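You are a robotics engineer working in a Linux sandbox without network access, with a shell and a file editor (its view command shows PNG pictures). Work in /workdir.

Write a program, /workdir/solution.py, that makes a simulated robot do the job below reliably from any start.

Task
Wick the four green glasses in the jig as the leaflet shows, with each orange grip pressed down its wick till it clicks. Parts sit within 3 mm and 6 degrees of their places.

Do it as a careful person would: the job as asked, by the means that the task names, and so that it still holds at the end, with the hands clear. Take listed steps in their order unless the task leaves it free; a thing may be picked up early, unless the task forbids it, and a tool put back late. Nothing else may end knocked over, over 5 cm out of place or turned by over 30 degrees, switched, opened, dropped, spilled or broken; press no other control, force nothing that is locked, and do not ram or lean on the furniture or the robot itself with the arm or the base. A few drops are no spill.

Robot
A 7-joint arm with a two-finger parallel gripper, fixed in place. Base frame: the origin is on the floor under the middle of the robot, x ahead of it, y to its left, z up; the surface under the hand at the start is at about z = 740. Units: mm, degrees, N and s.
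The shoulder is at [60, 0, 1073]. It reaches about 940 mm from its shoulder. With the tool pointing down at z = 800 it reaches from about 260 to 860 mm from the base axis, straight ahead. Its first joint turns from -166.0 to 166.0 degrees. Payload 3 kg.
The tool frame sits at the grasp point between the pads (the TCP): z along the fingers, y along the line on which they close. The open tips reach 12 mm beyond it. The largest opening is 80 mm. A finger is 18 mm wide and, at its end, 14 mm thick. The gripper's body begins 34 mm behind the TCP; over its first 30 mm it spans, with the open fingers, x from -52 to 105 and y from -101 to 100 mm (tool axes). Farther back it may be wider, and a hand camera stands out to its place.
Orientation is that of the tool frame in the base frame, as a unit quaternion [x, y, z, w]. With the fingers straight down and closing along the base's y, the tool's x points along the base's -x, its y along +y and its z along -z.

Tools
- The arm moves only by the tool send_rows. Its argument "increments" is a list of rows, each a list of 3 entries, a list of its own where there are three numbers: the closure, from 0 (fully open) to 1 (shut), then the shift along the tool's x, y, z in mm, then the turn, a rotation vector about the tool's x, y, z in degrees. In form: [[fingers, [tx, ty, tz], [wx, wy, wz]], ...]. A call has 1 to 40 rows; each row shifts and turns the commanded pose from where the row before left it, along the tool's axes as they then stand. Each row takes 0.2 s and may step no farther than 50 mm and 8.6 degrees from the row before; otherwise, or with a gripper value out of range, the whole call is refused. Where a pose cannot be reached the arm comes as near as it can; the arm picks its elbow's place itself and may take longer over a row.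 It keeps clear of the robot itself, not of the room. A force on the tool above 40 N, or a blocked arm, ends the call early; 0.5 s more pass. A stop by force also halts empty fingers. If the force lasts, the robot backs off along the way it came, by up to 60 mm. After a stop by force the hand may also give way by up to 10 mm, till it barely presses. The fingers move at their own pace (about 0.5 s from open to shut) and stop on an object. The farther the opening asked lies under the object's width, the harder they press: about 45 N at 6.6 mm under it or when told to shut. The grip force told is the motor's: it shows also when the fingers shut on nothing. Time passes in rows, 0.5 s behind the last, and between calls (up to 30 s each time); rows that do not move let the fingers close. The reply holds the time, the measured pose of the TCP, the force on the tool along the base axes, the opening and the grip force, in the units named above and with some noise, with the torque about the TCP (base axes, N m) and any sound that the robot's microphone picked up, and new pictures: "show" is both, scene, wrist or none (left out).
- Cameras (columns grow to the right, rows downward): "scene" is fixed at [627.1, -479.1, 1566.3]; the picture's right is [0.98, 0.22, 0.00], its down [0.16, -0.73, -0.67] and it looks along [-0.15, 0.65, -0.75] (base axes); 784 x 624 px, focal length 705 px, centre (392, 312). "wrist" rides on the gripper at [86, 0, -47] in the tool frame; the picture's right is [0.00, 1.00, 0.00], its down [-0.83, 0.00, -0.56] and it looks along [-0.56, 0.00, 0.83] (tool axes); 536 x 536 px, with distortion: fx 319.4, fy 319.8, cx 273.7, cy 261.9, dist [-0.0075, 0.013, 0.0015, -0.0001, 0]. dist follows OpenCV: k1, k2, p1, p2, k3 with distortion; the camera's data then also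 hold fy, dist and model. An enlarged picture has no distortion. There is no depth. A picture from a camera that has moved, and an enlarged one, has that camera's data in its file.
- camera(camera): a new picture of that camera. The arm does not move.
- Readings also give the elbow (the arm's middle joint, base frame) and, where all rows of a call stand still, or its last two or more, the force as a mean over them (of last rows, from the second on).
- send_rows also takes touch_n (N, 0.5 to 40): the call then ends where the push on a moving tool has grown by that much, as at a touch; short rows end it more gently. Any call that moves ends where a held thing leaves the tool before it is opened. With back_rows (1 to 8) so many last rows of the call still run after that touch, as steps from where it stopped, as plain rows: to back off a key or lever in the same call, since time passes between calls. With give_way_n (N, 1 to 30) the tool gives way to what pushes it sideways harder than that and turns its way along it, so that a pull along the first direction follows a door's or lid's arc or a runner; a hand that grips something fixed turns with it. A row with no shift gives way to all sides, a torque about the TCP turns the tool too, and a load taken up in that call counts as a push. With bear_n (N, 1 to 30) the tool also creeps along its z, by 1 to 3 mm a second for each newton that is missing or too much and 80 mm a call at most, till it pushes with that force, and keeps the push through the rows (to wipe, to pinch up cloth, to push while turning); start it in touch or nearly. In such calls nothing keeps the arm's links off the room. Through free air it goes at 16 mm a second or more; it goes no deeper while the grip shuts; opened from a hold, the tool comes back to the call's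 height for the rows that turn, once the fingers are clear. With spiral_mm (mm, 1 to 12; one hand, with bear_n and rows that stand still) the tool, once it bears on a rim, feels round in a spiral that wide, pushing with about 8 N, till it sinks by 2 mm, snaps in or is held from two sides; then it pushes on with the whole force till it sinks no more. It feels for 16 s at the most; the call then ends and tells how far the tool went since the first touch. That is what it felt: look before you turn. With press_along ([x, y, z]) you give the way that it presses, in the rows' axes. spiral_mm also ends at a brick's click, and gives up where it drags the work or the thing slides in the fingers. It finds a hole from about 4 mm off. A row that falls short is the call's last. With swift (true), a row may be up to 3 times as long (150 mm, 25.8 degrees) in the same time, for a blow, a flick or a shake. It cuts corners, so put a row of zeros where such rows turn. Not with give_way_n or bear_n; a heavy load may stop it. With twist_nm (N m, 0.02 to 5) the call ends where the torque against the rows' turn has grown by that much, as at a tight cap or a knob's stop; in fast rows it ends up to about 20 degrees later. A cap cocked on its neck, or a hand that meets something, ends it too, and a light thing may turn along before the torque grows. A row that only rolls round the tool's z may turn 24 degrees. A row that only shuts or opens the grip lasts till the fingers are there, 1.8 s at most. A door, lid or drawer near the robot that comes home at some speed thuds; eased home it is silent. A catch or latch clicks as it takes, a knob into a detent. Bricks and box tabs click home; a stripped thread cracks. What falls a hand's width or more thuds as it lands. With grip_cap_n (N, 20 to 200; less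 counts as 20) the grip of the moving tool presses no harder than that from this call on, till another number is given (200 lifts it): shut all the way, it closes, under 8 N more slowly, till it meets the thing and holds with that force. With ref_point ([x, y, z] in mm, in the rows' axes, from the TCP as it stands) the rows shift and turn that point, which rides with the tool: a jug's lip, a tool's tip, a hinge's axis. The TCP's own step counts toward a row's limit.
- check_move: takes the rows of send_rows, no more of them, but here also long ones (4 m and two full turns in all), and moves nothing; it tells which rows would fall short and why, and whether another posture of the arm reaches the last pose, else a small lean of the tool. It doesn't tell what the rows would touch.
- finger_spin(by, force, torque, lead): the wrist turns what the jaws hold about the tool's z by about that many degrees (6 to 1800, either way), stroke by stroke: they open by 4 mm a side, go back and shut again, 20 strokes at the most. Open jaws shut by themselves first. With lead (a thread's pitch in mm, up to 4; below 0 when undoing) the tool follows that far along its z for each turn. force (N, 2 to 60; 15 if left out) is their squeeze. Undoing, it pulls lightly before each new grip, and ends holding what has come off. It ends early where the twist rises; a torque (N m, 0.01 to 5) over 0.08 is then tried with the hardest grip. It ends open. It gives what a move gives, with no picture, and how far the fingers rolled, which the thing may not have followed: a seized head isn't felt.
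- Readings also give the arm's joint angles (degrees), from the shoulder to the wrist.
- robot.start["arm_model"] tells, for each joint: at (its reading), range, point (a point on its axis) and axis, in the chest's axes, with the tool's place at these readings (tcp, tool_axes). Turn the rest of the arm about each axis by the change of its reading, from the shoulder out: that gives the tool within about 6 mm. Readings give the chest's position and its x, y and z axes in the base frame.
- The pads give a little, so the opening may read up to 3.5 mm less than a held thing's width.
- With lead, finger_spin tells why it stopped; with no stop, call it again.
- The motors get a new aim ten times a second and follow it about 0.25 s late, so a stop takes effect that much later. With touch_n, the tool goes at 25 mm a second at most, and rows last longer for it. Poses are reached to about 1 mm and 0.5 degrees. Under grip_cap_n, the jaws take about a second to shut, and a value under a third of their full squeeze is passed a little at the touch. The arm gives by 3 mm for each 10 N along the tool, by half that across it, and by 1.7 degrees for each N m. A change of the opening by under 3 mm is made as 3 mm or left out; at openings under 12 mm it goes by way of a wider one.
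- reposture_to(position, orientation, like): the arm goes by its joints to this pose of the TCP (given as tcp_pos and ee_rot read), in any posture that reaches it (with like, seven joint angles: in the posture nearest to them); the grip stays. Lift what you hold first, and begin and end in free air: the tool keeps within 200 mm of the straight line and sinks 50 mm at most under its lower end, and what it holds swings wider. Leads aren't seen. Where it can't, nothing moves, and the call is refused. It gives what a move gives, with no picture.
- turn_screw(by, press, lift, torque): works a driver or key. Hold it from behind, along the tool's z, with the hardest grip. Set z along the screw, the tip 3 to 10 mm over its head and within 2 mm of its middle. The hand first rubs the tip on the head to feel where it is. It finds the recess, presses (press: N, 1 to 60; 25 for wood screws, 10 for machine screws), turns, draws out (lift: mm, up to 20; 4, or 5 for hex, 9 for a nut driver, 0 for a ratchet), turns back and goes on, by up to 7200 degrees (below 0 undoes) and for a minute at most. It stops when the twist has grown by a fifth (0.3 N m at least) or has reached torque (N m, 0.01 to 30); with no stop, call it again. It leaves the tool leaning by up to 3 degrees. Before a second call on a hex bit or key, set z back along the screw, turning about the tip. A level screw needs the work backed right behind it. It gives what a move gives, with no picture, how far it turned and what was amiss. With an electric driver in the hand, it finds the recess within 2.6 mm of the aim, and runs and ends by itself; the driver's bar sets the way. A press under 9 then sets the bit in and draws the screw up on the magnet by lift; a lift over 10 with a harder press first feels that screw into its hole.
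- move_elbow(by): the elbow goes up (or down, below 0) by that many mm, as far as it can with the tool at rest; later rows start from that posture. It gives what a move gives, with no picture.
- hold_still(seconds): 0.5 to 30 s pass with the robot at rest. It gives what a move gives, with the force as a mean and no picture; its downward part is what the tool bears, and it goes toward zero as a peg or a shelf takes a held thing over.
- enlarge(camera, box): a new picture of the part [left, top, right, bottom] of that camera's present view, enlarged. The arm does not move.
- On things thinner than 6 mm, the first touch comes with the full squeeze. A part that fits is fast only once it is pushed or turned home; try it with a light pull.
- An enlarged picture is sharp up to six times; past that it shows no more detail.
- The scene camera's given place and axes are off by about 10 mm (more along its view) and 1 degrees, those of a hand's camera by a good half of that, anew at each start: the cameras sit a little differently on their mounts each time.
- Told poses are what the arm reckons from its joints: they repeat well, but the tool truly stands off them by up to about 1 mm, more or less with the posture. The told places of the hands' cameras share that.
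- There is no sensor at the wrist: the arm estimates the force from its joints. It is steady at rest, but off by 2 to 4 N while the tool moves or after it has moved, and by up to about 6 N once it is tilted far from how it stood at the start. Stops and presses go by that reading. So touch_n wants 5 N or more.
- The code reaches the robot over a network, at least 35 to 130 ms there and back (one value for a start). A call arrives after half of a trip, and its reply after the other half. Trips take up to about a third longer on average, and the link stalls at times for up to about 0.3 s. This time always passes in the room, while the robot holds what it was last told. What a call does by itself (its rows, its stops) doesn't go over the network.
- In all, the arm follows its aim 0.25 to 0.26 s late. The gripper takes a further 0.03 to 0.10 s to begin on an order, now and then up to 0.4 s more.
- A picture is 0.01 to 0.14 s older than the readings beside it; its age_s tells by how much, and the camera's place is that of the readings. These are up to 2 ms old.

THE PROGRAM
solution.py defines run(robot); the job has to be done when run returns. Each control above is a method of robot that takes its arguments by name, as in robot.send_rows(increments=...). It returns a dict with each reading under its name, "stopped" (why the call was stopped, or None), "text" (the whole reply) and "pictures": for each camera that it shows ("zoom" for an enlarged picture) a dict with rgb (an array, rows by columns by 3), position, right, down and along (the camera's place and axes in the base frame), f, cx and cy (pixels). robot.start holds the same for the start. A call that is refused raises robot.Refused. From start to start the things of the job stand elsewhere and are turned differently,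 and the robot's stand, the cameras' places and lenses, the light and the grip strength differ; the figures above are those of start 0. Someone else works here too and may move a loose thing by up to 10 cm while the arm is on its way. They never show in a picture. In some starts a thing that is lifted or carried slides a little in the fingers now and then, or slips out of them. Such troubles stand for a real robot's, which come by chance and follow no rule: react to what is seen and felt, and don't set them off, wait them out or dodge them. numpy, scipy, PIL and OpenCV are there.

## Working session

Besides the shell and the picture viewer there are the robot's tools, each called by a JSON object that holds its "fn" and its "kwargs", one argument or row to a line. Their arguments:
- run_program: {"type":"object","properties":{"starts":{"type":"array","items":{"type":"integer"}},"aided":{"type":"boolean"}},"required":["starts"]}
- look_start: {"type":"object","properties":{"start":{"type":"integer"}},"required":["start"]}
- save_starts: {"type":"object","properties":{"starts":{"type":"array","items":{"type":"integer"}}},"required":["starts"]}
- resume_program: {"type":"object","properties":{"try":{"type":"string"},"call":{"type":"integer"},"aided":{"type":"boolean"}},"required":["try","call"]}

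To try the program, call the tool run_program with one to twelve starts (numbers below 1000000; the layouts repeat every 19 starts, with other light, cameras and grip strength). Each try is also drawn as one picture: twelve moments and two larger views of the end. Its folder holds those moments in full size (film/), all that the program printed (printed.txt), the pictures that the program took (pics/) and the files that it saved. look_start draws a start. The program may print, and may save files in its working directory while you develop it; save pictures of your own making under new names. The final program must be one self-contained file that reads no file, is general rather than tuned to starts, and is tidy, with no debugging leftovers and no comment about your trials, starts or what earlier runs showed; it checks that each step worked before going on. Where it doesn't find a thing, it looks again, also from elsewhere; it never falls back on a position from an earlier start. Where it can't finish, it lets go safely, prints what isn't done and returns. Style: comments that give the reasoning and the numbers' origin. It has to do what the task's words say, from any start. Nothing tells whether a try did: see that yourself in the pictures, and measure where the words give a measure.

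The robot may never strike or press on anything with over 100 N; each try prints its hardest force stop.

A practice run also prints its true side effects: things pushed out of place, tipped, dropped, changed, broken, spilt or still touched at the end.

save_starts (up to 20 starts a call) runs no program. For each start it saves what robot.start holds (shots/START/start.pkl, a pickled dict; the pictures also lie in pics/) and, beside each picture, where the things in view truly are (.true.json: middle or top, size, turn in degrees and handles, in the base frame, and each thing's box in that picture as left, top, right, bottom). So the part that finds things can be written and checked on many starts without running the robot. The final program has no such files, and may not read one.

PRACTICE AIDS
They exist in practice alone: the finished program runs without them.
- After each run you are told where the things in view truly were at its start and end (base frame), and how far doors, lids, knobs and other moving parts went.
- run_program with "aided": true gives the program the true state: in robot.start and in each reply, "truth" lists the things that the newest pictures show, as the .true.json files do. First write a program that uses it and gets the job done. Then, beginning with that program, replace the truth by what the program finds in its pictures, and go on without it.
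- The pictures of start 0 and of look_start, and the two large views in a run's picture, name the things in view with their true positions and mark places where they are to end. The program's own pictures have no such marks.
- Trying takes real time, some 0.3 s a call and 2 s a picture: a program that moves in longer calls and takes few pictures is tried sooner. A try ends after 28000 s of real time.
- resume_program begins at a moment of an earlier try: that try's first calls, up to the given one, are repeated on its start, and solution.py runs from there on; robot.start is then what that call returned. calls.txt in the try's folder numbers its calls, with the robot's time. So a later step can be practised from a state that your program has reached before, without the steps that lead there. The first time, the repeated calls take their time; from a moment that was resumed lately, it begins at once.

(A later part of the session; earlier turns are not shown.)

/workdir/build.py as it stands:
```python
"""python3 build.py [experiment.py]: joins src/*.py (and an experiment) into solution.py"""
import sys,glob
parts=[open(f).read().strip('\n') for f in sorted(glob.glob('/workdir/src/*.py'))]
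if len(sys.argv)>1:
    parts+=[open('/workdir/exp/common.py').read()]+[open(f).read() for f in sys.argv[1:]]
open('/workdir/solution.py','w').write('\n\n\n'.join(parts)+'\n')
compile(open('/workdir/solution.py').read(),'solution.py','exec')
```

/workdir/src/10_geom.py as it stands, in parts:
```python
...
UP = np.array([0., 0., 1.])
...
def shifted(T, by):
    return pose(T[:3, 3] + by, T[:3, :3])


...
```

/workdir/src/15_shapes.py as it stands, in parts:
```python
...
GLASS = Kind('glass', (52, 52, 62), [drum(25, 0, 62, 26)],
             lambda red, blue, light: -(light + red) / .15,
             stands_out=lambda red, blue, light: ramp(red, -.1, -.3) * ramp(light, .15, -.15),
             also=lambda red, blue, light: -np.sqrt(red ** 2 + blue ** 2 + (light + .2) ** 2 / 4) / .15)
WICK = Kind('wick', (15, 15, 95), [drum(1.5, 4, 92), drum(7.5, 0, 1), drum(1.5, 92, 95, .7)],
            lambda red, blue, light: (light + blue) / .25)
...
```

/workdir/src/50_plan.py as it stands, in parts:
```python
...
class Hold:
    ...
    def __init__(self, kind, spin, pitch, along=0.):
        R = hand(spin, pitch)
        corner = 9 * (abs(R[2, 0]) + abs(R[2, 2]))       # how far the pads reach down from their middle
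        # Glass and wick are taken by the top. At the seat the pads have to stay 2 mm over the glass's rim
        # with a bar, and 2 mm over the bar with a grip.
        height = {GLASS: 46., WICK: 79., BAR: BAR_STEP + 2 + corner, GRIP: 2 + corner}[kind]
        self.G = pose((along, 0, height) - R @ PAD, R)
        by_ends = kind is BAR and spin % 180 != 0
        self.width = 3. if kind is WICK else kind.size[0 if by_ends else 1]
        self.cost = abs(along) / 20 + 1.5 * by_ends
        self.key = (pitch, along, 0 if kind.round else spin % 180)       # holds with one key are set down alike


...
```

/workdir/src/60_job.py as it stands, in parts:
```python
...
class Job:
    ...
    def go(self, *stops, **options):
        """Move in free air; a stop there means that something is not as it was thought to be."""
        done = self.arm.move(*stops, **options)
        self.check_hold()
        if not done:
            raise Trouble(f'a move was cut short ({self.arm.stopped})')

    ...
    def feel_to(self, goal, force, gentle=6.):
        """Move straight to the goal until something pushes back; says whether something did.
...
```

```bash
cd /workdir && cat src/60_job.py; cat exp/dbg.py
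```

```text
# ---------------------------------------------------------------- the job

LOOK_HEIGHT = 55.      # mm above a grasp: the part is then in the middle of the picture, clear of the fingers


class Job:
    def __init__(self, robot):
        self.robot = robot
        self.arm = Arm(robot)
        self.eye = Eye(robot, self.arm)
        self.bench = None
        self.held = None
        self.sweeps = 0

    # ------------------------------------------------------------ getting about

    def go(self, *stops, **options):
        """Move in free air; a stop there means that something is not as it was thought to be."""
        done = self.arm.move(*stops, **options)
        self.check_hold()
        if not done:
            raise Trouble(f'a move was cut short ({self.arm.stopped})')

    def check_hold(self):
        if self.held is not None and self.arm.width < .4 * self.held.width:
            part, self.held = self.held, None
            part.T = self.arm.tool @ part.in_hand
            raise Lost(part, 'it slipped out of the fingers')

    def travel(self, goal):
        stops = way(self.arm.aim, goal, Room(self.bench, self.held), self.arm, self.arm.width, self.held)
        if stops is None:
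            raise Trouble('no clear way')
        self.go(*stops, still=3)

    def feel_to(self, goal, force, gentle=6.):
        """Move straight to the goal until something pushes back; says whether something did.

        The arm stops 0.25 s late, so the last millimetres go at 10 mm/s, which adds under 10 N.
        """
        start = self.arm.aim
        length = np.linalg.norm(goal[:3, 3] - start[:3, 3])
        near = shifted(goal, (start[:3, 3] - goal[:3, 3]) * min(gentle / max(length, 1e-6), 1))
        poses = self.arm.between(start, near, 5) * int(length > gentle) + self.arm.between(near, goal, 2)
        touched = not self.arm.follow(poses + poses[-1:], touch_n=force)
        self.check_hold()
        return touched

    # ------------------------------------------------------------ looking

    def find_jig(self):
        """Look down from high up: first where the scene camera is aimed, then to either side and nearer."""
        scene = self.robot.start['pictures']['scene']
        aim = np.add(scene['position'], np.multiply(scene['along'], (TABLE_GUESS - scene['position'][2]) / scene['along'][2]))
        for aside, radius in ((0, np.hypot(*aim[:2]) - 40), (-30, 500), (30, 500), (-60, 500), (60, 500)):
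            bearing = heading(aim) + aside
            self.go(pose(np.clip(radius, 400, 650) * level(bearing) + UP * (TABLE_GUESS + 430), hand(bearing, 20)), still=3)
            view = self.eye.look()
            chart = Chart(flat(view.eye + 420 * view.pose[:3, 2], 0), (-480, -480), (480, 480), 5)
            jig = find_block(JIG, [view], chart, TABLE_GUESS + BOARD.size[2], 15)
            if jig is not None:
                return jig, view
        raise Trouble('the jig is not to be seen')

    def facing(self, T):
        """The same level pose, turned half round if need be, so that its y points away from the robot."""
        return T if T[:3, 1] @ level(self.arm.bearing(T[:3, 3])) > 0 else T @ flat((0, 0, 0), 180)

    def tour(self, frame, stops):
        """Pictures from (along, across, height, yaw, pitch, roll), all counted from the frame."""
        views = []
        for u, v, z, yaw, pitch, roll in stops:
            T = pose(apply(frame, (u, v, z)), hand(heading(frame[:3, 1]) + yaw, pitch, roll))
            if self.bench is None:
                self.go(T, still=3)
            else:
                self.travel(T)
            views.append(self.eye.look())
        return views

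    def set_up(self):
        """Calibrate the hand camera and find all that stays put. Returns pictures of the whole board."""
        jig, first = self.find_jig()
        frame = self.facing(jig.T)
        views = self.tour(frame, SWEEP)
        for again in range(3):
            # The jig's grain and the leaflet, seen with the hand turned and leant every way.
            views += self.tour(shifted(frame, UP * 25 * again), [
                (100, 30, 240, 60, 0, 15), (90, 10, 190, 30, -10, 0), (0, 20, 220, 0, 25, 0),
                (-90, 10, 190, -30, -10, 0), (-100, 30, 240, -60, 0, -15)])
            found = calibrate([first] + views)
            if found is None:
                continue
            self.eye.fix, points = found
            # Most of what lies round the jig is bare board.
            around = Chart(frame, (-340, -170), (340, 100), 8).points
            bare = ~jig.covers(around, 35)
            self.eye.grey = np.median(np.vstack([sample(view.smooth, view.pixels(around))[view.sees(around) & bare]
                                                 for view in views[:len(SWEEP)]]), 0)
            for view in [first] + views:
                view.update()
            on_top = points[jig.covers(points, -5) & (abs(points[:, 2] - jig.T[2, 3] - JIG.size[2]) < 20)]
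            floor = np.median(on_top[:, 2]) - JIG.size[2] if len(on_top) > 20 else jig.T[2, 3]
            chart = Chart(frame, (-560, -340), (560, 340), 4)
            blocks = [find_block(BOARD, [first] + views[:len(SWEEP)], chart, floor - BOARD.size[2], .01),
                      find_block(JIG, views, chart, floor, .01), find_block(STAND, views, chart, floor, .01)]
            leaflet = blocks[0] and find_leaflet(points, [first] + views, blocks[0])
            if all(blocks) and leaflet:
                for block_ in blocks:
                    block_.T = self.facing(block_.T)
                self.bench = Bench(*blocks, leaflet)
                return views
        raise Trouble('the board, the jig, the stand or the leaflet could not be made out')

    def close_looks(self, place, size, count, *left_out):
        """Enlarged pictures of a place from well different sides, all with a clear line of sight."""
        room, blockers = Room(self.bench, self.held), self.bench.blockers(place, *left_out)
        probes = place + corners(*[[s * min(size / 4, 10)] * 2 + [z] for s, z in ((-1, 0), (1, 4))])
        options = []
        for yaw, pitch in itertools.product(range(0, 360, 30), (-15, 0, 15)):
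            R = hand(self.arm.bearing(place) + yaw, pitch)
            camera = pose(R=R) @ self.eye.mount
            for distance in (170, 210, 260, 320):
                T = pose(place - camera[:3, 2] * (distance + size / 2) - camera[:3, 3], R)
                if self.arm.reaches(T) and room.gap(T, self.arm.width, self.held) >= AMPLE:
                    clear = in_sight(T[:3, 3] + camera[:3, 3], probes, blockers).mean()
                    options.append((T, camera[:3, 2], 60 * clear - distance / 8 - abs(wrap(yaw)) / 12 - abs(pitch) / 3))
                    break
        views = []
        while options and len(views) < count:
            T = max(options, key=lambda o: o[2] + min([45] + [angle_between(o[1], v.pose[:3, 2]) for v in views]))[0]
            self.travel(T)
            views.append(self.eye.look(place + corners([-size / 2] * 3, [size / 2] * 3)))
        return views

    def inspect(self, kind, place, yaw, *left_out):
        """Make out a part from close by."""
        views = self.close_looks(place, max(kind.size) + 16, 3, *left_out)
        return self.bench.make_out(kind, place, yaw, views, self.bench.blockers(place, *left_out))

    def count_in(self, kind, views):
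        """Add to the bench such parts of that kind as these pictures show and it does not know yet."""
        bench, found = self.bench, []
        if kind is WICK:
            for x in STAND_HOLES:
                T = bench.stand.T @ pose((x, 0, STAND_FLOOR))
                found.append(fit(WICK, T, views, 3, [1, 1, .5, 1, 1, .01], bench.blockers(T[:3, 3]), pivot=T[:3, 3]))
        else:
            found = [bench.make_out(kind, place, yaw, views, bench.blockers(place), upright_only=True)
                     for place, yaw, _ in bench.spot(kind, views)]
        for f in sorted(found, key=lambda f: -f.support):
            part = Thing(kind, f.T)
            if len(bench.of(kind)) == len(POCKETS) or f.support < .25:
                break
            if any(other.gaps(part.middle) < 4 for other in bench.of(kind)):
                continue
            if f.support < SURE and kind is not WICK:
                f = self.inspect(kind, part.middle, heading(f.T[:3, 0]))
                part.T = f.T
            if f.support > FAIR and all(other.gaps(part.middle) > 4 for other in bench.of(kind)):
                bench.parts.append(part)

    # ------------------------------------------------------------ handling

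    def pick(self, plan):
        part, kind, arm = plan.part, plan.part.kind, self.arm
        G = inv(part.T) @ plan.pick
        closing = plan.pick[:3, 1]
        up = unit(UP - closing * closing[2])
        arm.closure = 1 - plan.opening / OPEN
        self.travel(shifted(plan.pick, up * LOOK_HEIGHT))
        view, blockers = self.eye.look(), self.bench.blockers(part.middle, part)
        f = fit(kind, part.T, [view], 4, [3, 3, .5, .5, .5, 3], blockers)
        if f.support < .45:
            raise Lost(part, 'it is not where it was')
        part.T = f.T
        pick = part.T @ G
        if Room(self.bench, part).gap(pick, plan.opening) < 1:
            raise Trouble('the fingers would not fit beside it')
        self.go(shifted(pick, up * (LOOK_HEIGHT - 15)), still=2)
        if self.feel_to(pick, 7, gentle=0) and arm.tool[2, 3] > pick[2, 3] + 2:
            self.go(shifted(arm.aim, up * 30))
            raise Lost(part, 'the fingers met something')
        arm.open_to(0)
        # The pads give, so the opening reads up to 3.5 mm short.
        if not max(plan.hold.width - 4, .8) < arm.width < plan.hold.width + 1.5:
            arm.open_to(plan.opening)
            self.go(shifted(arm.aim, up * LOOK_HEIGHT))
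            raise Lost(part, 'the fingers did not close on it')
        part.in_hand, part.width, part.misses = inv(arm.tool) @ part.T, arm.width, 0
        part.in_hand[1, 3] -= apply(part.in_hand, kind.middle)[1] * (part.tilt < 5)
        self.held = part

    def see_held(self, view):
        """Measure how the part sits in the fingers now: it can slide in their plane and turn between them."""
        part, tool = self.held, view.tool
        pivot, blockers = apply(tool, PAD), []
        f = fit(part.kind, tool @ part.in_hand, [view], 4, [3, .3, 3, .5, 5, .5], blockers, tool[:3, :3], pivot)
        if f.support > .4:
            part.in_hand = inv(tool) @ f.T
        return f

    def see_site(self, view, kind, site):
        """Where the seat is, judged by what the part is to rest in."""
        bench = self.bench
        seat = bench.seat(kind, site)
        base = bench.jig if kind is GLASS else bench.at(BAR if kind is GRIP else GLASS, site)
        blockers = bench.blockers(seat[:3, 3], base, self.held) + [(view.tool @ self.held.in_hand, kind.boxes)]
        if kind is GLASS:
            blockers += [(glass.T, GLASS.boxes) for glass in bench.of(GLASS) if glass is not self.held]
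        f = fit(base.kind, base.T, [view], 4, [2, 2, .2, .05, .05, .5], blockers, pivot=seat[:3, 3])
        if f.support < .4:
            raise Trouble(f'the {base.kind.name} is not where it was')
        base.T = f.T
        return bench.seat(kind, site)[:3, 3] if kind is GLASS else np.array([*base.T[:2, 3], seat[2, 3]])

    def put_in(self, goal, site):
        """Carry the held part over its seat, lower it there, let go and check it."""
        part, kind, arm, bench = self.held, self.held.kind, self.arm, self.bench
        mouth = bench.jig.T[2, 3] + {GLASS: JIG.size[2], WICK: SEATS[GLASS] + GLASS.size[2]}.get(kind, SEATS[WICK] + WICK.size[2])
        depth = mouth - goal[2, 3]
        self.travel(shifted(goal, UP * (depth + 20)) @ inv(part.in_hand))
        view = self.eye.look()
        self.see_held(view)
        seat = pose(self.see_site(view, kind, site), goal[:3, :3])
        end = seat @ inv(part.in_hand)
        entry = shifted(end, UP * (depth + 4))
        if kind in (BAR, GRIP):
            entry[:2, 3] += apply(bench.at(WICK, site).T, (0, 0, WICK.size[2]))[:2] - seat[:2, 3]
        self.go(entry, step=10, still=2)
        arm.clicks = 0
        for force in (7, 7, 10):
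            self.feel_to(shifted(end, -UP * 4), force, gentle=9)
            short = arm.tool[2, 3] - end[2, 3]
            if short < 2.5:
                break
        if kind is GRIP and short < depth - 12:
            for force in (12, 18, 25, 32):
                if self.arm.clicks:
                    break
                self.feel_to(shifted(end, -UP * 10), force, gentle=14)
            short = arm.tool[2, 3] - end[2, 3]
        if short > 2.5:
            self.go(entry, step=10)
            raise Trouble(f'the {kind.name} would not go in')
        arm.open_to(min(part.width + 2 * LET_GO, OPEN))
        part.T, self.held = seat, None
        self.go(shifted(arm.aim, UP * LOOK_HEIGHT), step=15, still=3)
        view = self.eye.look()
        spread = [.7, .7, .3, 4, 4, .01] if kind is WICK else [2, 2, .7, .5, .5, 3]
        f = fit(kind, seat, [view], 4, spread, bench.blockers(part.middle, part), pivot=seat[:3, 3])
        part.T = f.T
        if f.support < .45 or np.linalg.norm(f.T[:3, 3] - seat[:3, 3]) > 2.5 or part.tilt > 3:
            raise Lost(part, 'it is not seated')
        part.site = site

    def put_down(self, goal):
        """Set the held part down on the board, and see how it has settled."""
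        part, arm = self.held, self.arm
        end = goal @ inv(part.in_hand)
        self.travel(shifted(end, UP * 20))
        self.feel_to(shifted(end, -UP * 8), 7, gentle=14)
        arm.open_to(min(part.width + 2 * LET_GO, OPEN))
        part.T, self.held = arm.tool @ part.in_hand, None
        self.go(shifted(arm.aim, UP * LOOK_HEIGHT), step=15)
        self.look_again(part)

    def look_again(self, part):
        f = self.inspect(part.kind, part.middle, heading(part.T[:3, 0]), part)
        if f.support < FAIR:
            raise Lost(part, 'it is not where it was left')
        part.T = f.T

    # ------------------------------------------------------------ the order of work

    def open_sites(self, kind):
        """The sites that lack this part and have all that comes before it."""
        earlier = list(SEATS)[:list(SEATS).index(kind)]
        return [site for site in range(len(POCKETS))
                if not self.bench.at(kind, site) and all(self.bench.at(other, site) for other in earlier)]

    def advance(self, kind):
        """Bring one more part to its seat, or at least into a better place to take it from."""
        bench, arm = self.bench, self.arm
        to_seats = seats(kind, self.open_sites(kind), bench)
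        if self.held is None:
            # The ones that lie askew go first, while there is a choice of sites.
            loose = sorted((part for part in bench.of(kind) if part.site is None), key=lambda part: -round(part.tilt / 20))
            plans = itertools.chain((best_plan(part, to_seats, bench, arm) for part in loose),
                                    (best_plan(part, clearings(part, bench), bench, arm) for part in loose))
            plan = next((plan for plan in plans if plan is not None), None)
            if plan is None:
                raise Trouble(f'no {kind.name} is to be had')
            self.pick(plan)
            goal, site = plan.goal, plan.site
        else:
            part, G = self.held, inv(self.held.in_hand)
            ends = clearings(part, bench)(G) + (to_seats(G) if part.misses < 2 and part.kind is kind else [])
            ends = [(goal, site, cost + 20 * (site is None)) for goal, site, cost in ends]
            tool, site, cost = best_end(G, part.width, ends, Room(bench, part), arm)
            if tool is None:
                raise Trouble(f'there is nowhere to set the {part.kind.name} down')
            goal = tool @ part.in_hand
        if site is None:
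            self.put_down(goal)
        else:
            self.put_in(goal, site)

    def search(self, kind, near=None):
        """Look for missing parts: round the last known place first, then over the whole board."""
        bench = self.bench
        if near is not None:
            self.count_in(kind, self.close_looks(np.array([*near[:2], bench.jig.T[2, 3] + 10]), 240, 3))
        if len(bench.of(kind)) < len(POCKETS):
            self.sweeps += 1
            turn_, lean = ((0, 0), (35, 10), (-35, 10))[self.sweeps % 3]
            self.count_in(kind, self.tour(bench.jig.T, [(u, v, 260, turn_, lean, 0) for v, row in (
                (-110, (-300, -100, 100, 300)), (40, (280, 95, -95, -280))) for u in row]))

    def recover(self, trouble, kind):
        self.arm.move(shifted(self.arm.aim, UP * 30), step=15)
        if isinstance(trouble, Lost):
            part = trouble.part
            self.bench.parts.remove(part)
            self.arm.open_to(OPEN)
            self.arm.move(pose((*self.arm.aim[:2, 3], max(self.arm.aim[2, 3], self.bench.jig.T[2, 3] + 150)), self.arm.aim[:3, :3]))
            self.search(part.kind, part.middle)
        elif self.held is not None:
            self.held.misses += 1
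        elif len(self.bench.of(kind)) < len(POCKETS):
            self.search(kind)

    def work(self):
        views = self.set_up()
        for kind in SEATS:
            self.count_in(kind, views)
        for kind in SEATS:
            if len(self.bench.of(kind)) < len(POCKETS):
                self.search(kind)
        for kind in SEATS:
            trouble = None
            for _ in range(14):
                try:
                    if trouble is not None:
                        last, trouble = trouble, None
                        self.recover(last, kind)
                    if not self.open_sites(kind):
                        break
                    self.advance(kind)
                except Trouble as new:
                    trouble = new
        self.travel(pose((*self.arm.aim[:2, 3], self.bench.jig.T[2, 3] + 250), self.arm.aim[:3, :3]))
        for kind in SEATS:
            missing = [site + 1 for site in range(len(POCKETS)) if not self.bench.at(kind, site)]
            if missing:
                print(f'Not done: no {kind.name} at pocket', *missing)


class Lost(Trouble):
    """A part is not where it was thought to be."""

    def __init__(self, part, why):
        super().__init__(f'{part.kind.name}: {why}')
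        self.part = part


# Steep pictures along the whole board, counted from the jig as for tour().
SWEEP = [(u, -30, 280, 0, 18, 0) for u in (-280, -95, 95, 280)]


def run(robot):
    Job(robot).work()
# development wrapper: logs the steps, and the errors against the truth when aided
import traceback
_job=None; _out=open('steps.txt','w')
def say(*a): print(*a,file=_out,flush=True)
def uv(p):
    return np.round(apply(inv(_job.bench.jig.T),p)[:2]).astype(int).tolist()+[round(float(p[2]),1)] if _job and _job.bench else np.round(p).tolist()
def err(kind,T):
    C=[t for t in _job.robot.truth if t['name'].split()[-1]==kind.name]
    if not C: return ''
    m=apply(T,kind.middle); t=min(C,key=lambda t:np.linalg.norm(t['centre']-m))
    return 'err %s tilt %.1f/%s'%(np.round(m-t['centre'],1),angle_between(T[:3,2],UP),t['tilt'])
_fit=fit; _quiet=[0]; _fits=[]
def fit(kind,guess,views,*a,**k):
    f=_fit(kind,guess,views,*a,**k)
    if not _quiet[0]:
        _fits.append((kind.name,guess,f.T,[v.n for v in views],a,k,f.support))
        say('      fit#%d'%(len(_fits)-1),kind.name,'v%d'%views[-1].n,'sup %.2f'%f.support,'moved',np.round(apply(f.T,kind.middle)-apply(guess,kind.middle),1),'%.1fdeg'%angle_between(f.T[:3,2],guess[:3,2]),err(kind,f.T))
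    return f
def _wrap(owner,name,before=None,after=None,quiet=False):
    f=getattr(owner,name) if owner else globals()[name]
    def g(*a,**k):
        if before: before(*a,**k)
        _quiet[0]+=quiet; t=time.process_time()
        try: r=f(*a,**k)
        except Trouble as e:
            if not getattr(e,'said',0): say('  !!',name,e,'| t',_job.arm.reply['t'],'tcp',uv(_job.arm.tool[:3,3]),'w',_job.arm.width); e.said=1
            raise
        finally: _quiet[0]-=quiet; _cpu[name]=_cpu.get(name,0)+time.process_time()-t
        if after: after(r,*a,**k)
        return r
    setattr(owner,name,g) if owner else globals().__setitem__(name,g)
_cpu={}; _nv=[0]
def _count(v,*a,**k): v.n=_nv[0]; _nv[0]+=1
_wrap(Eye,'look',after=_count)
def _ang(T): return np.round(hand_angles(T[:3,:3])).astype(int).tolist()
_wrap(Job,'set_up',quiet=True,after=lambda r,j:say('setup fix',j.eye.fix[:3,3],turn_of(j.eye.fix[:3,:3]),'grey',j.eye.grey,'z %.1f'%j.bench.jig.T[2,3],[uv(t.T[:3,3]) for t in (j.bench.board,j.bench.stand,j.bench.leaflet)]))
_wrap(Job,'count_in',quiet=True,after=lambda r,j,kind,*a:say('count',kind.name,[(uv(p.middle),round(p.tilt)) for p in j.bench.of(kind)]))
_wrap(Job,'inspect',quiet=True,after=lambda f,j,kind,*a:say('   inspect',kind.name,uv(apply(f.T,kind.middle)),'v%d'%(_nv[0]-1),'sup %.2f'%f.support,np.round(f.shares,2),err(kind,f.T)))
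_wrap(Job,'pick',before=lambda j,p:say('PICK',p.part.kind.name,uv(p.part.middle),'tilt %d'%p.part.tilt,'hand',_ang(p.pick),'key',np.array(p.hold.key),'open',p.opening,'site',p.site,_ang(p.goal@inv(p.part.T)@p.pick),'cost %.1f'%p.cost,'call',len(j.robot.log)),after=lambda r,j,p:say('   width',j.arm.width,j.arm.reply['gripper_force']))
_wrap(Job,'feel_to',after=lambda r,j,goal,force,**k:r and say('   touch',force,'above goal %.1f'%(j.arm.tool[2,3]-goal[2,3]),'F',j.arm.force,j.arm.reply.get('heard',''),'' if 'changed by as much' in j.arm.stopped else j.arm.stopped))
_wrap(Job,'put_down',before=lambda j,g:say('   PUT DOWN',uv(g[:3,3]),'tilt %d'%angle_between(g[:3,2],UP)))
_wrap(Job,'search',before=lambda j,k,n=None:say('SEARCH',k.name))
for _n in ('advance','put_in','travel','go','see_site','see_held'): _wrap(Job,_n)
for _n in ('way','best_plan','calibrate'): _wrap(None,_n)
_note=Arm.note
def _n2(s,r):
    _note(s,r)
    if r.get('heard') and 'snap' not in str(r['heard']): say('   HEARD',r['heard'],r['t'])
Arm.note=_n2
_Job=Job; _run=run
class Job(_Job):
    def __init__(s,robot):
        global _job
        _job=s; _Job.__init__(s,robot)
def run(robot):
    robot=Tap(robot)
    try: _run(robot)
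    except Exception as e:
        say(traceback.format_exc()[-700:] if not isinstance(e,Trouble) else 'ENDED '+str(e)); print('ENDED',repr(e)[:150])
    say('cpu',{k:round(v) for k,v in _cpu.items() if v>2},'views',_nv[0])
    b=_job.bench
    robot.save(fix=_job.eye.fix,grey=_job.eye.grey,fits=_fits,bench=b and [(t.kind.name,t.T,t.site) for t in [b.board,b.jig,b.stand,b.leaflet]+b.parts])
```

```bash
cd /workdir && python3 - <<'E'
import re
p='src/50_plan.py'; s=open(p).read()
s=s.replace("height = {GLASS: 46., WICK: 79.,","height = {GLASS: 46., WICK: 70.,")
open(p,'w').write(s)
p='src/60_job.py'; s=open(p).read()
s=s.replace("""        for force in (7, 7, 10):
            self.feel_to(shifted(end, -UP * 4), force, gentle=9)
            short = arm.tool[2, 3] - end[2, 3]
            if short < 2.5:
                break
""","""        # A part may have slid down unseen and then meets its seat early; the thin wick does so all the time.
        early = {GLASS: 4., WICK: 12.}.get(kind, 3.)
        for force in (7, 7, 10):
            self.feel_to(shifted(end, -UP * 4), force, gentle=early + 6)
            short = arm.tool[2, 3] - end[2, 3]
            if short < early:
                break
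""")
s=s.replace("        if short > 2.5:\n            self.go(entry, step=10)","        if short > early:\n            self.go(entry, step=10)")
open(p,'w').write(s)
E
python3 build.py exp/dbg.py; cat exp/common.py; cat dev/show.py; cat dev/track.py
```

```text
import pickle,time
np.set_printoptions(precision=2,suppress=True,linewidth=170)
class Tap:
    """records what the robot replies"""
    def __init__(s,robot):
        s._r=robot; s.start=robot.start; s.Refused=robot.Refused; s.log=[]; s.truth=robot.start.get('truth',[])
    def __getattr__(s,name):
        f=getattr(s._r,name)
        def call(**k):
            r=f(**k)
            if r.get('truth'): s.truth=r['truth']
            q=dict(r); q['pictures']={c:dict(p,rgb=cv2.imencode('.png',p['rgb'])[1]) for c,p in (r.get('pictures') or {}).items()}
            s.log.append((name,k,q)); return r
        return call
    def save(s,**more): pickle.dump(dict(log=s.log,**more),open('log.pkl','wb'))
def things(robot,name):
    return [t for t in robot.truth if name in t['name']]
def tell(tag,arm):
    r=arm.reply
    print(tag,'t',r['t'],'tcp',arm.tool[:3,3],'aim-tcp',arm.aim[:3,3]-arm.tool[:3,3],'F',arm.force,'w',arm.width,r['gripper_force'],r['stopped'],[l for l in r['text'].split('\n') if 'sound' in l.lower() or 'click' in l.lower() or 'heard' in l.lower()])
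def quick_cal(arm,eye,J):
    yaw=heading(J[:3,1]); V=[]
    for u,v,z,dy,p in [(100,40,990,60,0),(90,20,930,30,-10),(0,40,960,0,10),(-90,20,930,-30,-10),(-100,40,990,-60,0),(-280,-30,1030,0,18),(-95,-30,1030,0,18),(95,-30,1030,0,18),(280,-30,1030,0,18)]:
        q=apply(J,[u,v,0]); q[2]=z
        arm.move(pose(q,hand(yaw+dy,p)),still=3); V.append(eye.look())
    eye.fix,P=calibrate(V)
    for v in V: v.update()
    return V,P
"""show.py RUN fit# ... | vN : overlays of logged fits / plain views"""
exec(open('/workdir/dev/log.py').read())
KINDS={k.name:k for k in (BOARD,JIG,STAND,LEAFLET,GLASS,WICK,BAR,GRIP)}
def rundir(x): return x if '/' in x else sorted(glob.glob('/workdir/runs/'+x+'*'))[-1]
if __name__=='__main__':
    eye,V,D=loadrun(rundir(sys.argv[1])); ims=[]; size=int(os.environ.get('S',400))
    for a in sys.argv[2:]:
        if a[0]=='v': im=cv2.resize(V[int(a[1:])].rgb[:,:,::-1].copy(),(size,size),interpolation=cv2.INTER_AREA); cv2.putText(im,a,(2,14),0,.5,(0,255,255)); ims.append(im); continue
        name,guess,T,vs,aa,kk,sup=D['fits'][int(a)]
        for n in vs:
            im=draw(KINDS[name],T,V[n],size); cv2.putText(im,'#%s v%d %.2f'%(a,n,sup),(2,14),0,.5,(0,255,255)); ims.append(im)
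    mont(ims,'/tmp/m.png',min(len(ims),1800//size),size)
"""track.py RUN kind from to : the nearest such thing against the tool, call by call"""
exec(open('/workdir/dev/show.py').read().split("if __name__")[0])
D=pickle.load(open(rundir(sys.argv[1])+'/log.pkl','rb'))
for i,(n,k,q) in list(enumerate(D['log']))[int(sys.argv[3]):int(sys.argv[4])]:
    if 'tcp_pos' not in q: continue
    C=[t for t in q.get('truth',[]) if t['name'].split()[-1]==sys.argv[2]]; p=np.array(q['tcp_pos'])
    t=min(C,key=lambda t:np.linalg.norm(t['centre']-p)) if C else None
    print(i,'t',q['t'],len(k.get('increments',[])),k.get('touch_n',''),p,'w',q['gripper_width'],t and (np.array(t['centre'])-p,t['foot_top_z'],t['yaw'],t['tilt']),q.get('heard',''),(q['stopped'] or '')[:90].replace('the force on the tool changed by as much as was asked; the commanded pose n','touch'))
```

{"fn": "run_program", "kwargs": {
  "starts": [12],
  "aided": true
}}

```text
start 12: the program ran to its end; ended at 921 s after 419 calls; force stops 0; side effects: none; picture: runs/015_start12/film.png
truly, at the start (base frame, mm): wicking jig middle [502.0, 231.0, 766.0], turned -45.0 degrees; candle glass middle [251.0, 380.0, 783.0], turned 26.0 degrees; candle glass middle [483.0, 387.0, 783.0], turned 9.0 degrees; candle glass middle [293.0, 526.0, 783.0], turned -133.0 degrees; candle glass middle [192.0, 305.0, 783.0], turned 178.0 degrees; waxed wick middle [622.0, 26.0, 805.0], turned -45.0 degrees; waxed wick middle [653.0, -5.0, 805.0], turned -45.0 degrees; waxed wick middle [684.0, -36.0, 805.0], turned -45.0 degrees; waxed wick middle [715.0, -67.0, 805.0], turned -45.0 degrees; centring bar middle [675.0, 72.0, 759.0], turned 41.0 degrees; centring bar middle [651.0, 221.0, 759.0], turned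 126.0 degrees; centring bar middle [585.0, -26.0, 759.0], turned 159.0 degrees; centring bar middle [530.0, 64.0, 759.0], turned 163.0 degrees; wick grip middle [331.0, 188.0, 760.0], turned -57.0 degrees; wick grip middle [403.0, 83.0, 760.0], turned 78.0 degrees; wick grip middle [484.0, -4.0, 760.0], turned -21.0 degrees
truly, at the end (base frame, mm): wicking jig middle [502.0, 231.0, 766.0], turned -45.0 degrees; candle glass middle [590.0, 144.0, 797.0], turned -48.0 degrees; candle glass middle [532.0, 202.0, 797.0], turned -36.0 degrees; candle glass middle [473.0, 259.0, 797.0], turned 167.0 degrees; candle glass middle [416.0, 318.0, 797.0], turned 147.0 degrees; waxed wick middle [589.0, 143.0, 820.0], turned -53.0 degrees; waxed wick middle [531.0, 203.0, 820.0], turned 6.0 degrees; waxed wick middle [415.0, 318.0, 820.0], turned 27.0 degrees; waxed wick middle [473.0, 260.0, 820.0], turned 16.0 degrees; centring bar middle [675.0, 72.0, 759.0], turned 41.0 degrees; centring bar middle [416.0, 318.0, 830.0], turned 45.0 degrees; centring bar middle [531.0, 202.0, 830.0], turned 44.0 degrees; centring bar middle [472.0, 260.0, 830.0], turned 45.0 degrees; wick grip middle [331.0, 188.0, 760.0], turned -57.0 degrees; wick grip middle [531.0, 203.0, 845.0], turned 94.0 degrees; wick grip middle [415.0, 318.0, 845.0], turned 25.0 degrees
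Not done: no bar at pocket 4
Not done: no grip at pocket 4
```

```bash
cd /workdir && cut -c1-170 runs/015_start12/steps.txt | sed -n '1,6p;34,200p'
```

```text
setup fix [-0.7  -0.82 -6.68] [ 0.44  0.27 -0.19] grey [126.91 117.05 104.35] z 751.8 [[0, -35, 739.8], [295, -61, 751.8], [40, 183, 739.8]]
   inspect glass [-124, 97, 782.7] v12 sup 0.67 [0.68 0.64 0.69] err [ 0.3 -0.2 -0.3] tilt 0.1/0
count glass [([-283, -72, 782.1], 0), ([-272, -166, 782.5], 0), ([-357, 61, 782.9], 0), ([-124, 97, 782.7], 0)]
count wick [([317, -61, 805.3], 0), ([362, -60, 805.3], 0), ([273, -61, 805.3], 0), ([229, -61, 805.3], 0)]
   inspect bar [112, 99, 758.3] v15 sup 0.97 [0.97 0.98 0.97] err [ 0.7  0.2 -0.7] tilt 0.0/0
   inspect bar [137, -98, 758.7] v18 sup 0.94 [0.96 0.93 0.93] err [-0.   0.4 -0.3] tilt 0.0/0
      fit#9 jig v37 sup 0.75 moved [-0.3  0.  -0. ] 0.0deg err [ 1.8 -0.8 -0.2] tilt 0.0/0
   touch 7 above goal 17.5 F [-2.1  0.1 -1.6]  
   touch 7 above goal 5.5 F [-3.6 -0.6  1.4]  
      fit#10 glass v38 sup 0.95 moved [-1.3 -0.1 -0.2] 0.1deg err [-0.4  0.1 -0.4] tilt 0.1/0
PICK glass [-125, 96, 782.7] tilt 0 hand [43, 0, 0] key [0. 0. 0.] open 68 site 2 [-1, 0, 0] cost 0.0 call 100
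      fit#11 glass v39 sup 0.73 moved [ 0.2  0.  -0. ] 0.1deg err [ 0.4 -0.1 -0.3] tilt 0.2/0
   width 51.0 24.4
      fit#12 glass v40 sup 0.83 moved [-0.9 -0.2  1.5] 1.1deg err [ 0.  -0.7  0.5] tilt 1.1/0
      fit#13 jig v40 sup 0.77 moved [-0.9  0.9 -0. ] 0.0deg err [ 0.9  0.1 -0.2] tilt 0.0/0
   touch 7 above goal 5.1 F [-3.   0.2  1.8]  
      fit#14 glass v41 sup 0.94 moved [ 0.2 -0.5 -0.1] 0.1deg err [ 0.1 -0.5 -0.3] tilt 0.1/0
PICK glass [-355, -46, 782.8] tilt 0 hand [71, 0, 0] key [0. 0. 0.] open 68 site 3 [-1, 0, 0] cost 0.0 call 112
      fit#15 glass v42 sup 0.59 moved [ 0.2  0.  -0.1] 0.1deg err [ 0.7  0.3 -0.3] tilt 0.3/0
   width 52.1 23.7
      fit#16 glass v43 sup 0.91 moved [-1.6  0.1  1.1] 0.8deg err [-1.1 -0.5  0.7] tilt 1.0/0
      fit#17 jig v43 sup 0.70 moved [-0.5  0.2 -0. ] 0.0deg err [ 0.4  0.3 -0.2] tilt 0.0/0
   touch 7 above goal 5.1 F [-2.5 -0.7  0.4]  
      fit#18 glass v44 sup 0.88 moved [ 0.4 -0.9 -0. ] 0.0deg err [-0.3 -0.6 -0.2] tilt 0.0/0
PICK wick [318, -61, 805.3] tilt 0 hand [-11, 0, 0] key [0. 0. 0.] open 19.0 site 0 [48, 0, 0] cost 1.0 call 124
      fit#19 wick v45 sup 1.00 moved [-0.1  0.4 -0. ] 0.0deg err [-0.1 -0.2  0.3] tilt 0.2/0
   width 2.0 24.8
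      fit#20 wick v46 sup 0.90 moved [ 0.2  0.2 -0.5] 0.2deg err [ 0.6 -0.8  1.2] tilt 0.1/1
      fit#21 glass v46 sup 0.99 moved [ 0.1 -0.2  0. ] 0.0deg err [-0.2 -0.1 -0.3] tilt 0.0/0
   touch 7 above goal 8.3 F [-1.8 -0.9  0.6]  
      fit#22 wick v47 sup 1.00 moved [-0.   0.3 -0. ] 0.3deg err [0.8 0.2 0.3] tilt 0.3/0
PICK wick [362, -61, 805.3] tilt 0 hand [-8, 0, 0] key [0. 0. 0.] open 19.0 site 1 [37, 0, 0] cost 1.0 call 136
      fit#23 wick v48 sup 1.00 moved [-0.3  0.4 -0. ] 0.1deg err [ 0.3 -0.4  0.3] tilt 0.1/0
   width 2.0 24.3
      fit#24 wick v49 sup 0.71 moved [ 0.1  0.1 -0.4] 0.3deg err [0.9 0.2 1.3] tilt 0.5/0
      fit#25 glass v49 sup 0.96 moved [-0.2 -0.3 -0. ] 0.0deg err [-0.6 -0.2 -0.4] tilt 0.1/0
   touch 7 above goal 8.0 F [-2.5 -1.1  1.6]  
      fit#26 wick v50 sup 0.97 moved [ 0.5 -0.  -0. ] 0.4deg err [-0.1 -0.2  0.3] tilt 0.4/0
PICK wick [274, -61, 805.3] tilt 0 hand [-2, 0, 0] key [0. 0. 0.] open 19.0 site 2 [27, 0, 0] cost 1.0 call 148
      fit#27 wick v51 sup 1.00 moved [-0.2  0.3 -0. ] 0.1deg err [-0.2 -0.2  0.3] tilt 0.1/0
   width 2.0 24.1
      fit#28 wick v52 sup 0.73 moved [ 0.1  0.2 -0.3] 0.2deg err [ 0.5 -0.6  0.9] tilt 0.4/1
      fit#29 glass v52 sup 0.93 moved [-0.3  0.1 -0. ] 0.0deg err [-0.3 -0.4 -0.3] tilt 0.1/0
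   touch 7 above goal 7.5 F [-1.9 -1.8  0.3]  
      fit#30 wick v53 sup 1.00 moved [ 0.3 -0.4 -0. ] 0.2deg err [0.1 0.1 0.3] tilt 0.2/0
PICK wick [230, -61, 805.3] tilt 0 hand [0, 0, 0] key [0. 0. 0.] open 19.0 site 3 [15, 0, 0] cost 1.0 call 160
      fit#31 wick v54 sup 1.00 moved [-0.3  0.3 -0. ] 0.0deg err [-0.4 -0.   0.3] tilt 0.1/0
   width 2.0 23.8
      fit#32 wick v55 sup 0.74 moved [ 0.1  0.2 -0.3] 0.3deg err [0.1 0.1 0.5] tilt 0.2/1
      fit#33 glass v55 sup 0.95 moved [-0.1 -0.  -0. ] 0.0deg err [-0.4 -0.6 -0.2] tilt 0.0/0
   touch 7 above goal 7.7 F [-1.8 -0.1 -0.2]  
      fit#34 wick v56 sup 1.00 moved [-0.1 -0.1 -0. ] 0.1deg err [0.5 0.3 0.3] tilt 0.1/0
PICK bar [113, 98, 758.3] tilt 0 hand [36, 15, 0] key [15.  0. 90.] open 80.0 site 0 [-45, 15, 0] cost 4.7 call 172
      fit#35 bar v57 sup 0.61 moved [ 0.1 -0.   0. ] 0.0deg err [ 0.8  0.2 -0.6] tilt 0.0/0
   width 71.4 24.4
      fit#36 bar v58 sup 0.82 moved [ 0.4 -0.3 -0.2] 0.2deg err [ 0.9 -0.3 -1.4] tilt 0.2/0
      fit#37 glass v58 sup 0.97 moved [ 0.2  0.1 -0. ] 0.0deg err [ 0.   0.1 -0.3] tilt 0.0/0
   touch 7 above goal 3.0 F [-3.  -0.4  1.5]  
      fit#38 bar v59 sup 0.71 moved [-0.4  0.7 -0.1] 0.0deg err [-0.3 -0.2 -0.3] tilt 0.0/0
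PICK bar [138, -99, 758.7] tilt 0 hand [73, 0, 0] key [ 0.  0. 90.] open 80.0 site 1 [-45, 0, 0] cost 4.2 call 184
      fit#39 bar v60 sup 0.95 moved [-0.   0.2 -0.1] 0.0deg err [-0.1  0.6 -0.3] tilt 0.0/0
   width 71.7 24.1
      fit#40 bar v61 sup 0.87 moved [ 0.3 -0.2 -0.6] 0.0deg err [ 0.7 -0.6 -1.3] tilt 0.2/0
      fit#41 glass v61 sup 0.94 moved [ 0.5  0.4 -0. ] 0.0deg err [-0.1  0.2 -0.4] tilt 0.1/0
   touch 7 above goal 3.3 F [-3.3 -1.6  4.2]  
      fit#42 bar v62 sup 0.68 moved [-1.4  0.6 -0.1] 0.0deg err [ 0.5 -0.2 -0.3] tilt 0.0/0
PICK bar [235, 9, 758.6] tilt 0 hand [41, 22, 0] key [22.5 24.   0. ] open 32 site 3 [45, 23, 0] cost 7.2 call 196
      fit#43 bar v63 sup 0.37 moved [ 0.1  0.  -0. ] 0.0deg err [ 0.  -0.  -0.4] tilt 0.0/0
  !! pick bar: it is not where it was | t 394.6 tcp [236, 36, 828.4] w 32.2
SEARCH bar
   inspect bar [235, 9, 758.6] v69 sup 0.93 [0.96 0.99 0.85] err [-0.1 -0.1 -0.4] tilt 0.1/0
count bar [([-123, 1, 829.7], 0), ([-41, -1, 829.7], 0), ([241, -124, 758.5], 0), ([235, 9, 758.6], 0)]
PICK bar [241, -124, 758.5] tilt 0 hand [69, -8, 0] key [-7.5  0.  90. ] open 80.0 site 2 [-45, -7, 0] cost 3.7 call 213
      fit#44 bar v70 sup 0.92 moved [-0.   0.4 -0. ] 0.0deg err [ 0.1  0.  -0.5] tilt 0.0/0
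   width 71.4 23.8
      fit#45 bar v71 sup 0.73 moved [ 0.5 -0.4 -0.1] 0.1deg err [ 0.5 -1.2 -0.9] tilt 0.4/0
      fit#46 glass v71 sup 0.99 moved [0.  0.9 0. ] 0.0deg err [-0.3  0.5 -0.3] tilt 0.1/0
   touch 7 above goal 5.2 F [-3.2 -1.4 -0.1]  
      fit#47 bar v72 sup 0.71 moved [-0.5  0.2 -0.1] 0.0deg err [ 0.2 -0.4 -0.3] tilt 0.0/0
PICK bar [235, 9, 758.6] tilt 0 hand [41, 22, 0] key [22.5 24.   0. ] open 32 site 3 [45, 23, 0] cost 7.2 call 225
      fit#48 bar v73 sup 0.42 moved [ 0.1  0.  -0. ] 0.0deg err [-0.1 -0.  -0.4] tilt 0.1/0
  !! pick bar: it is not where it was | t 462.8 tcp [236, 36, 826.8] w 31.9
SEARCH bar
   inspect bar [235, 9, 758.8] v79 sup 0.94 [0.98 0.97 0.86] err [-0.1 -0.1 -0.2] tilt 0.0/0
count bar [([-123, 1, 829.7], 0), ([-41, -1, 829.7], 0), ([41, 0, 829.7], 0), ([235, 9, 758.8], 0)]
PICK bar [235, 9, 758.8] tilt 0 hand [41, 23, 0] key [22.5 24.   0. ] open 32 site 3 [45, 23, 0] cost 7.2 call 242
      fit#49 bar v80 sup 0.39 moved [ 0.2 -0.  -0. ] 0.0deg err [ 0.  -0.2 -0.2] tilt 0.0/0
  !! pick bar: it is not where it was | t 505.8 tcp [236, 35, 828.3] w 31.9
SEARCH bar
   inspect bar [235, 9, 758.7] v86 sup 0.94 [0.98 0.99 0.85] err [-0.2 -0.  -0.3] tilt 0.0/0
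count bar [([-123, 1, 829.7], 0), ([-41, -1, 829.7], 0), ([41, 0, 829.7], 0), ([235, 9, 758.7], 0)]
PICK bar [235, 9, 758.7] tilt 0 hand [41, 22, 0] key [22.5 24.   0. ] open 32 site 3 [45, 23, 0] cost 7.2 call 259
      fit#50 bar v87 sup 0.37 moved [ 0.  -0.1 -0. ] 0.0deg err [-0.2 -0.1 -0.3] tilt 0.0/0
  !! pick bar: it is not where it was | t 548.2 tcp [237, 35, 828.0] w 32.5
SEARCH bar
   inspect bar [235, 9, 758.7] v93 sup 0.93 [0.96 0.99 0.84] err [-0.2 -0.1 -0.3] tilt 0.0/0
count bar [([-123, 1, 829.7], 0), ([-41, -1, 829.7], 0), ([41, 0, 829.7], 0), ([235, 9, 758.7], 0)]
PICK bar [235, 9, 758.7] tilt 0 hand [41, 23, 0] key [22.5 24.   0. ] open 32 site 3 [45, 23, 0] cost 7.2 call 276
      fit#51 bar v94 sup 0.41 moved [ 0.1 -0.1 -0. ] 0.0deg err [-0.1 -0.2 -0.3] tilt 0.0/0
  !! pick bar: it is not where it was | t 590.0 tcp [236, 35, 827.7] w 32.5
SEARCH bar
   inspect bar [235, 9, 758.5] v100 sup 0.93 [0.96 0.97 0.87] err [-0.1  0.  -0.5] tilt 0.0/0
count bar [([-123, 1, 829.7], 0), ([-41, -1, 829.7], 0), ([41, 0, 829.7], 0), ([235, 9, 758.5], 0)]
PICK bar [235, 9, 758.5] tilt 0 hand [41, 23, 0] key [22.5 24.   0. ] open 32 site 3 [45, 23, 0] cost 7.2 call 293
      fit#52 bar v101 sup 0.41 moved [ 0.  -0.1 -0. ] 0.0deg err [-0.1 -0.1 -0.5] tilt 0.0/0
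  !! pick bar: it is not where it was | t 632.4 tcp [236, 35, 828.0] w 32.2
SEARCH bar
   inspect bar [235, 9, 758.8] v107 sup 0.94 [0.97 0.99 0.86] err [-0.1  0.  -0.2] tilt 0.0/0
count bar [([-123, 1, 829.7], 0), ([-41, -1, 829.7], 0), ([41, 0, 829.7], 0), ([235, 9, 758.8], 0)]
PICK bar [235, 9, 758.8] tilt 0 hand [41, 23, 0] key [22.5 24.   0. ] open 32 site 3 [45, 23, 0] cost 7.2 call 310
      fit#53 bar v108 sup 0.41 moved [ 0.  -0.3 -0. ] 0.0deg err [-0.1 -0.2 -0.2] tilt 0.0/0
  !! pick bar: it is not where it was | t 674.8 tcp [236, 35, 828.1] w 31.6
SEARCH bar
   inspect bar [235, 9, 758.8] v114 sup 0.92 [0.98 0.96 0.81] err [-0.1 -0.1 -0.2] tilt 0.0/0
count bar [([-123, 1, 829.7], 0), ([-41, -1, 829.7], 0), ([41, 0, 829.7], 0), ([235, 9, 758.8], 0)]
PICK bar [235, 9, 758.8] tilt 0 hand [41, 23, 0] key [22.5 24.   0. ] open 32 site 3 [45, 23, 0] cost 7.2 call 327
      fit#54 bar v115 sup 0.42 moved [-0.2 -0.2 -0. ] 0.0deg err [-0.3 -0.3 -0.2] tilt 0.0/0
  !! pick bar: it is not where it was | t 716.9 tcp [236, 35, 827.9] w 32.2
SEARCH bar
   inspect bar [235, 9, 758.6] v121 sup 0.94 [0.98 0.98 0.86] err [-0.1  0.1 -0.4] tilt 0.0/0
count bar [([-123, 1, 829.7], 0), ([-41, -1, 829.7], 0), ([41, 0, 829.7], 0), ([235, 9, 758.6], 0)]
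PICK bar [235, 9, 758.6] tilt 0 hand [41, 23, 0] key [22.5 24.   0. ] open 32 site 3 [45, 23, 0] cost 7.2 call 344
      fit#55 bar v122 sup 0.40 moved [-0.1 -0.2 -0. ] 0.0deg err [-0.1 -0.1 -0.4] tilt 0.0/0
  !! pick bar: it is not where it was | t 759.2 tcp [237, 35, 828.0] w 31.9
SEARCH bar
   inspect bar [234, 9, 758.7] v128 sup 0.93 [0.95 0.98 0.84] err [-0.2  0.1 -0.3] tilt 0.0/0
count bar [([-123, 1, 829.7], 0), ([-41, -1, 829.7], 0), ([41, 0, 829.7], 0), ([234, 9, 758.7], 0)]
PICK bar [234, 9, 758.7] tilt 0 hand [41, 23, 0] key [22.5 24.   0. ] open 32 site 3 [45, 23, 0] cost 7.2 call 361
      fit#56 bar v129 sup 0.41 moved [ 0.2 -0.2 -0. ] 0.0deg err [-0.  -0.1 -0.3] tilt 0.0/0
  !! pick bar: it is not where it was | t 801.7 tcp [236, 35, 827.8] w 31.9
SEARCH bar
   inspect bar [235, 9, 758.9] v135 sup 0.94 [0.97 1.   0.86] err [-0.1  0.  -0.1] tilt 0.0/0
count bar [([-123, 1, 829.7], 0), ([-41, -1, 829.7], 0), ([41, 0, 829.7], 0), ([235, 9, 758.9], 0)]
PICK bar [235, 9, 758.9] tilt 0 hand [41, 23, 0] key [22.5 24.   0. ] open 32 site 3 [45, 23, 0] cost 7.2 call 378
      fit#57 bar v136 sup 0.44 moved [-0.  -0.1 -0. ] 0.0deg err [-0.1 -0.  -0.2] tilt 0.0/0
  !! pick bar: it is not where it was | t 845.0 tcp [237, 35, 828.1] w 32.5
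PICK grip [308, 105, 760.0] tilt 0 hand [-1, 0, 0] key [0. 0. 0.] open 31 site 1 [29, 0, 0] cost 4.7 call 380
      fit#58 grip v137 sup 1.00 moved [-0.4  0.2 -0.2] 0.1deg err [309.8  91.6  -0.2] tilt 0.1/0
   width 13.4 23.7
      fit#59 grip v138 sup 0.98 moved [ 0.8  0.5 -0.2] 1.3deg err [143.5  72.  135.3] tilt 1.1/0
      fit#60 bar v138 sup 0.71 moved [0.4 0.3 0. ] 0.0deg err [ 0.9  0.  -0.3] tilt 0.0/0
   touch 7 above goal 5.0 F [-1.4 -0.5  1.2]  
   touch 12 above goal 9.6 F [-2.1 -1.   1.8] snap 
      fit#61 grip v139 sup 0.96 moved [ 0.  -0.4 -0. ] 0.0deg err [142.   71.7  84.8] tilt 0.0/0
PICK grip [154, -180, 759.5] tilt 0 hand [0, 0, 0] key [0. 0. 0.] open 31 site 0 [45, 0, 0] cost 4.8 call 393
      fit#62 grip v140 sup 1.00 moved [ 0.2  0.3 -0.1] 0.0deg err [ 0.3 -0.2 -0.6] tilt 0.0/0
   width 13.4 23.6
      fit#63 grip v141 sup 0.99 moved [0.1 0.3 0.3] 2.2deg err [ 0.6  0.8 -0.3] tilt 2.1/0
      fit#64 bar v141 sup 0.67 moved [ 0.  -0.3  0. ] 0.0deg err [-0.3 -0.5 -0.3] tilt 0.0/0
   touch 7 above goal 3.8 F [-1.3 -0.1  1.7] snap 
      fit#65 grip v142 sup 0.99 moved [-0.1 -0.4  0. ] 0.0deg err [ 0.5  0.1 -0.2] tilt 0.0/0
PICK grip [35, -174, 759.5] tilt 0 hand [14, 0, 0] key [0. 0. 0.] open 31 site 2 [29, 0, 0] cost 4.8 call 405
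      fit#66 grip v143 sup 1.00 moved [ 0.2  0.2 -0.1] 0.1deg err [ 0.7  0.7 -0.6] tilt 0.0/0
   width 13.4 24.0
      fit#67 grip v144 sup 1.00 moved [ 0.6  0.4 -0.3] 1.8deg err [ 1.4  0.4 -1.1] tilt 1.7/0
      fit#68 bar v144 sup 0.69 moved [ 0.1 -0.  -0. ] 0.0deg err [ 0.3 -0.4 -0.3] tilt 0.0/0
   touch 7 above goal 4.8 F [-0.8 -1.2  1.3]  
   touch 12 above goal 9.4 F [-2.3 -1.7  0.5] snap 
      fit#69 grip v145 sup 0.93 moved [-0.2  0.1  0. ] 0.0deg err [ 0.1 -0.3 -0.2] tilt 0.0/0
cpu {'look': 5, 'calibrate': 4, 'set_up': 11, 'way': 6, 'travel': 8, 'inspect': 8, 'count_in': 31, 'best_plan': 30, 'pick': 3, 'advance': 38, 'search': 27, 'put_in': 5} v
```

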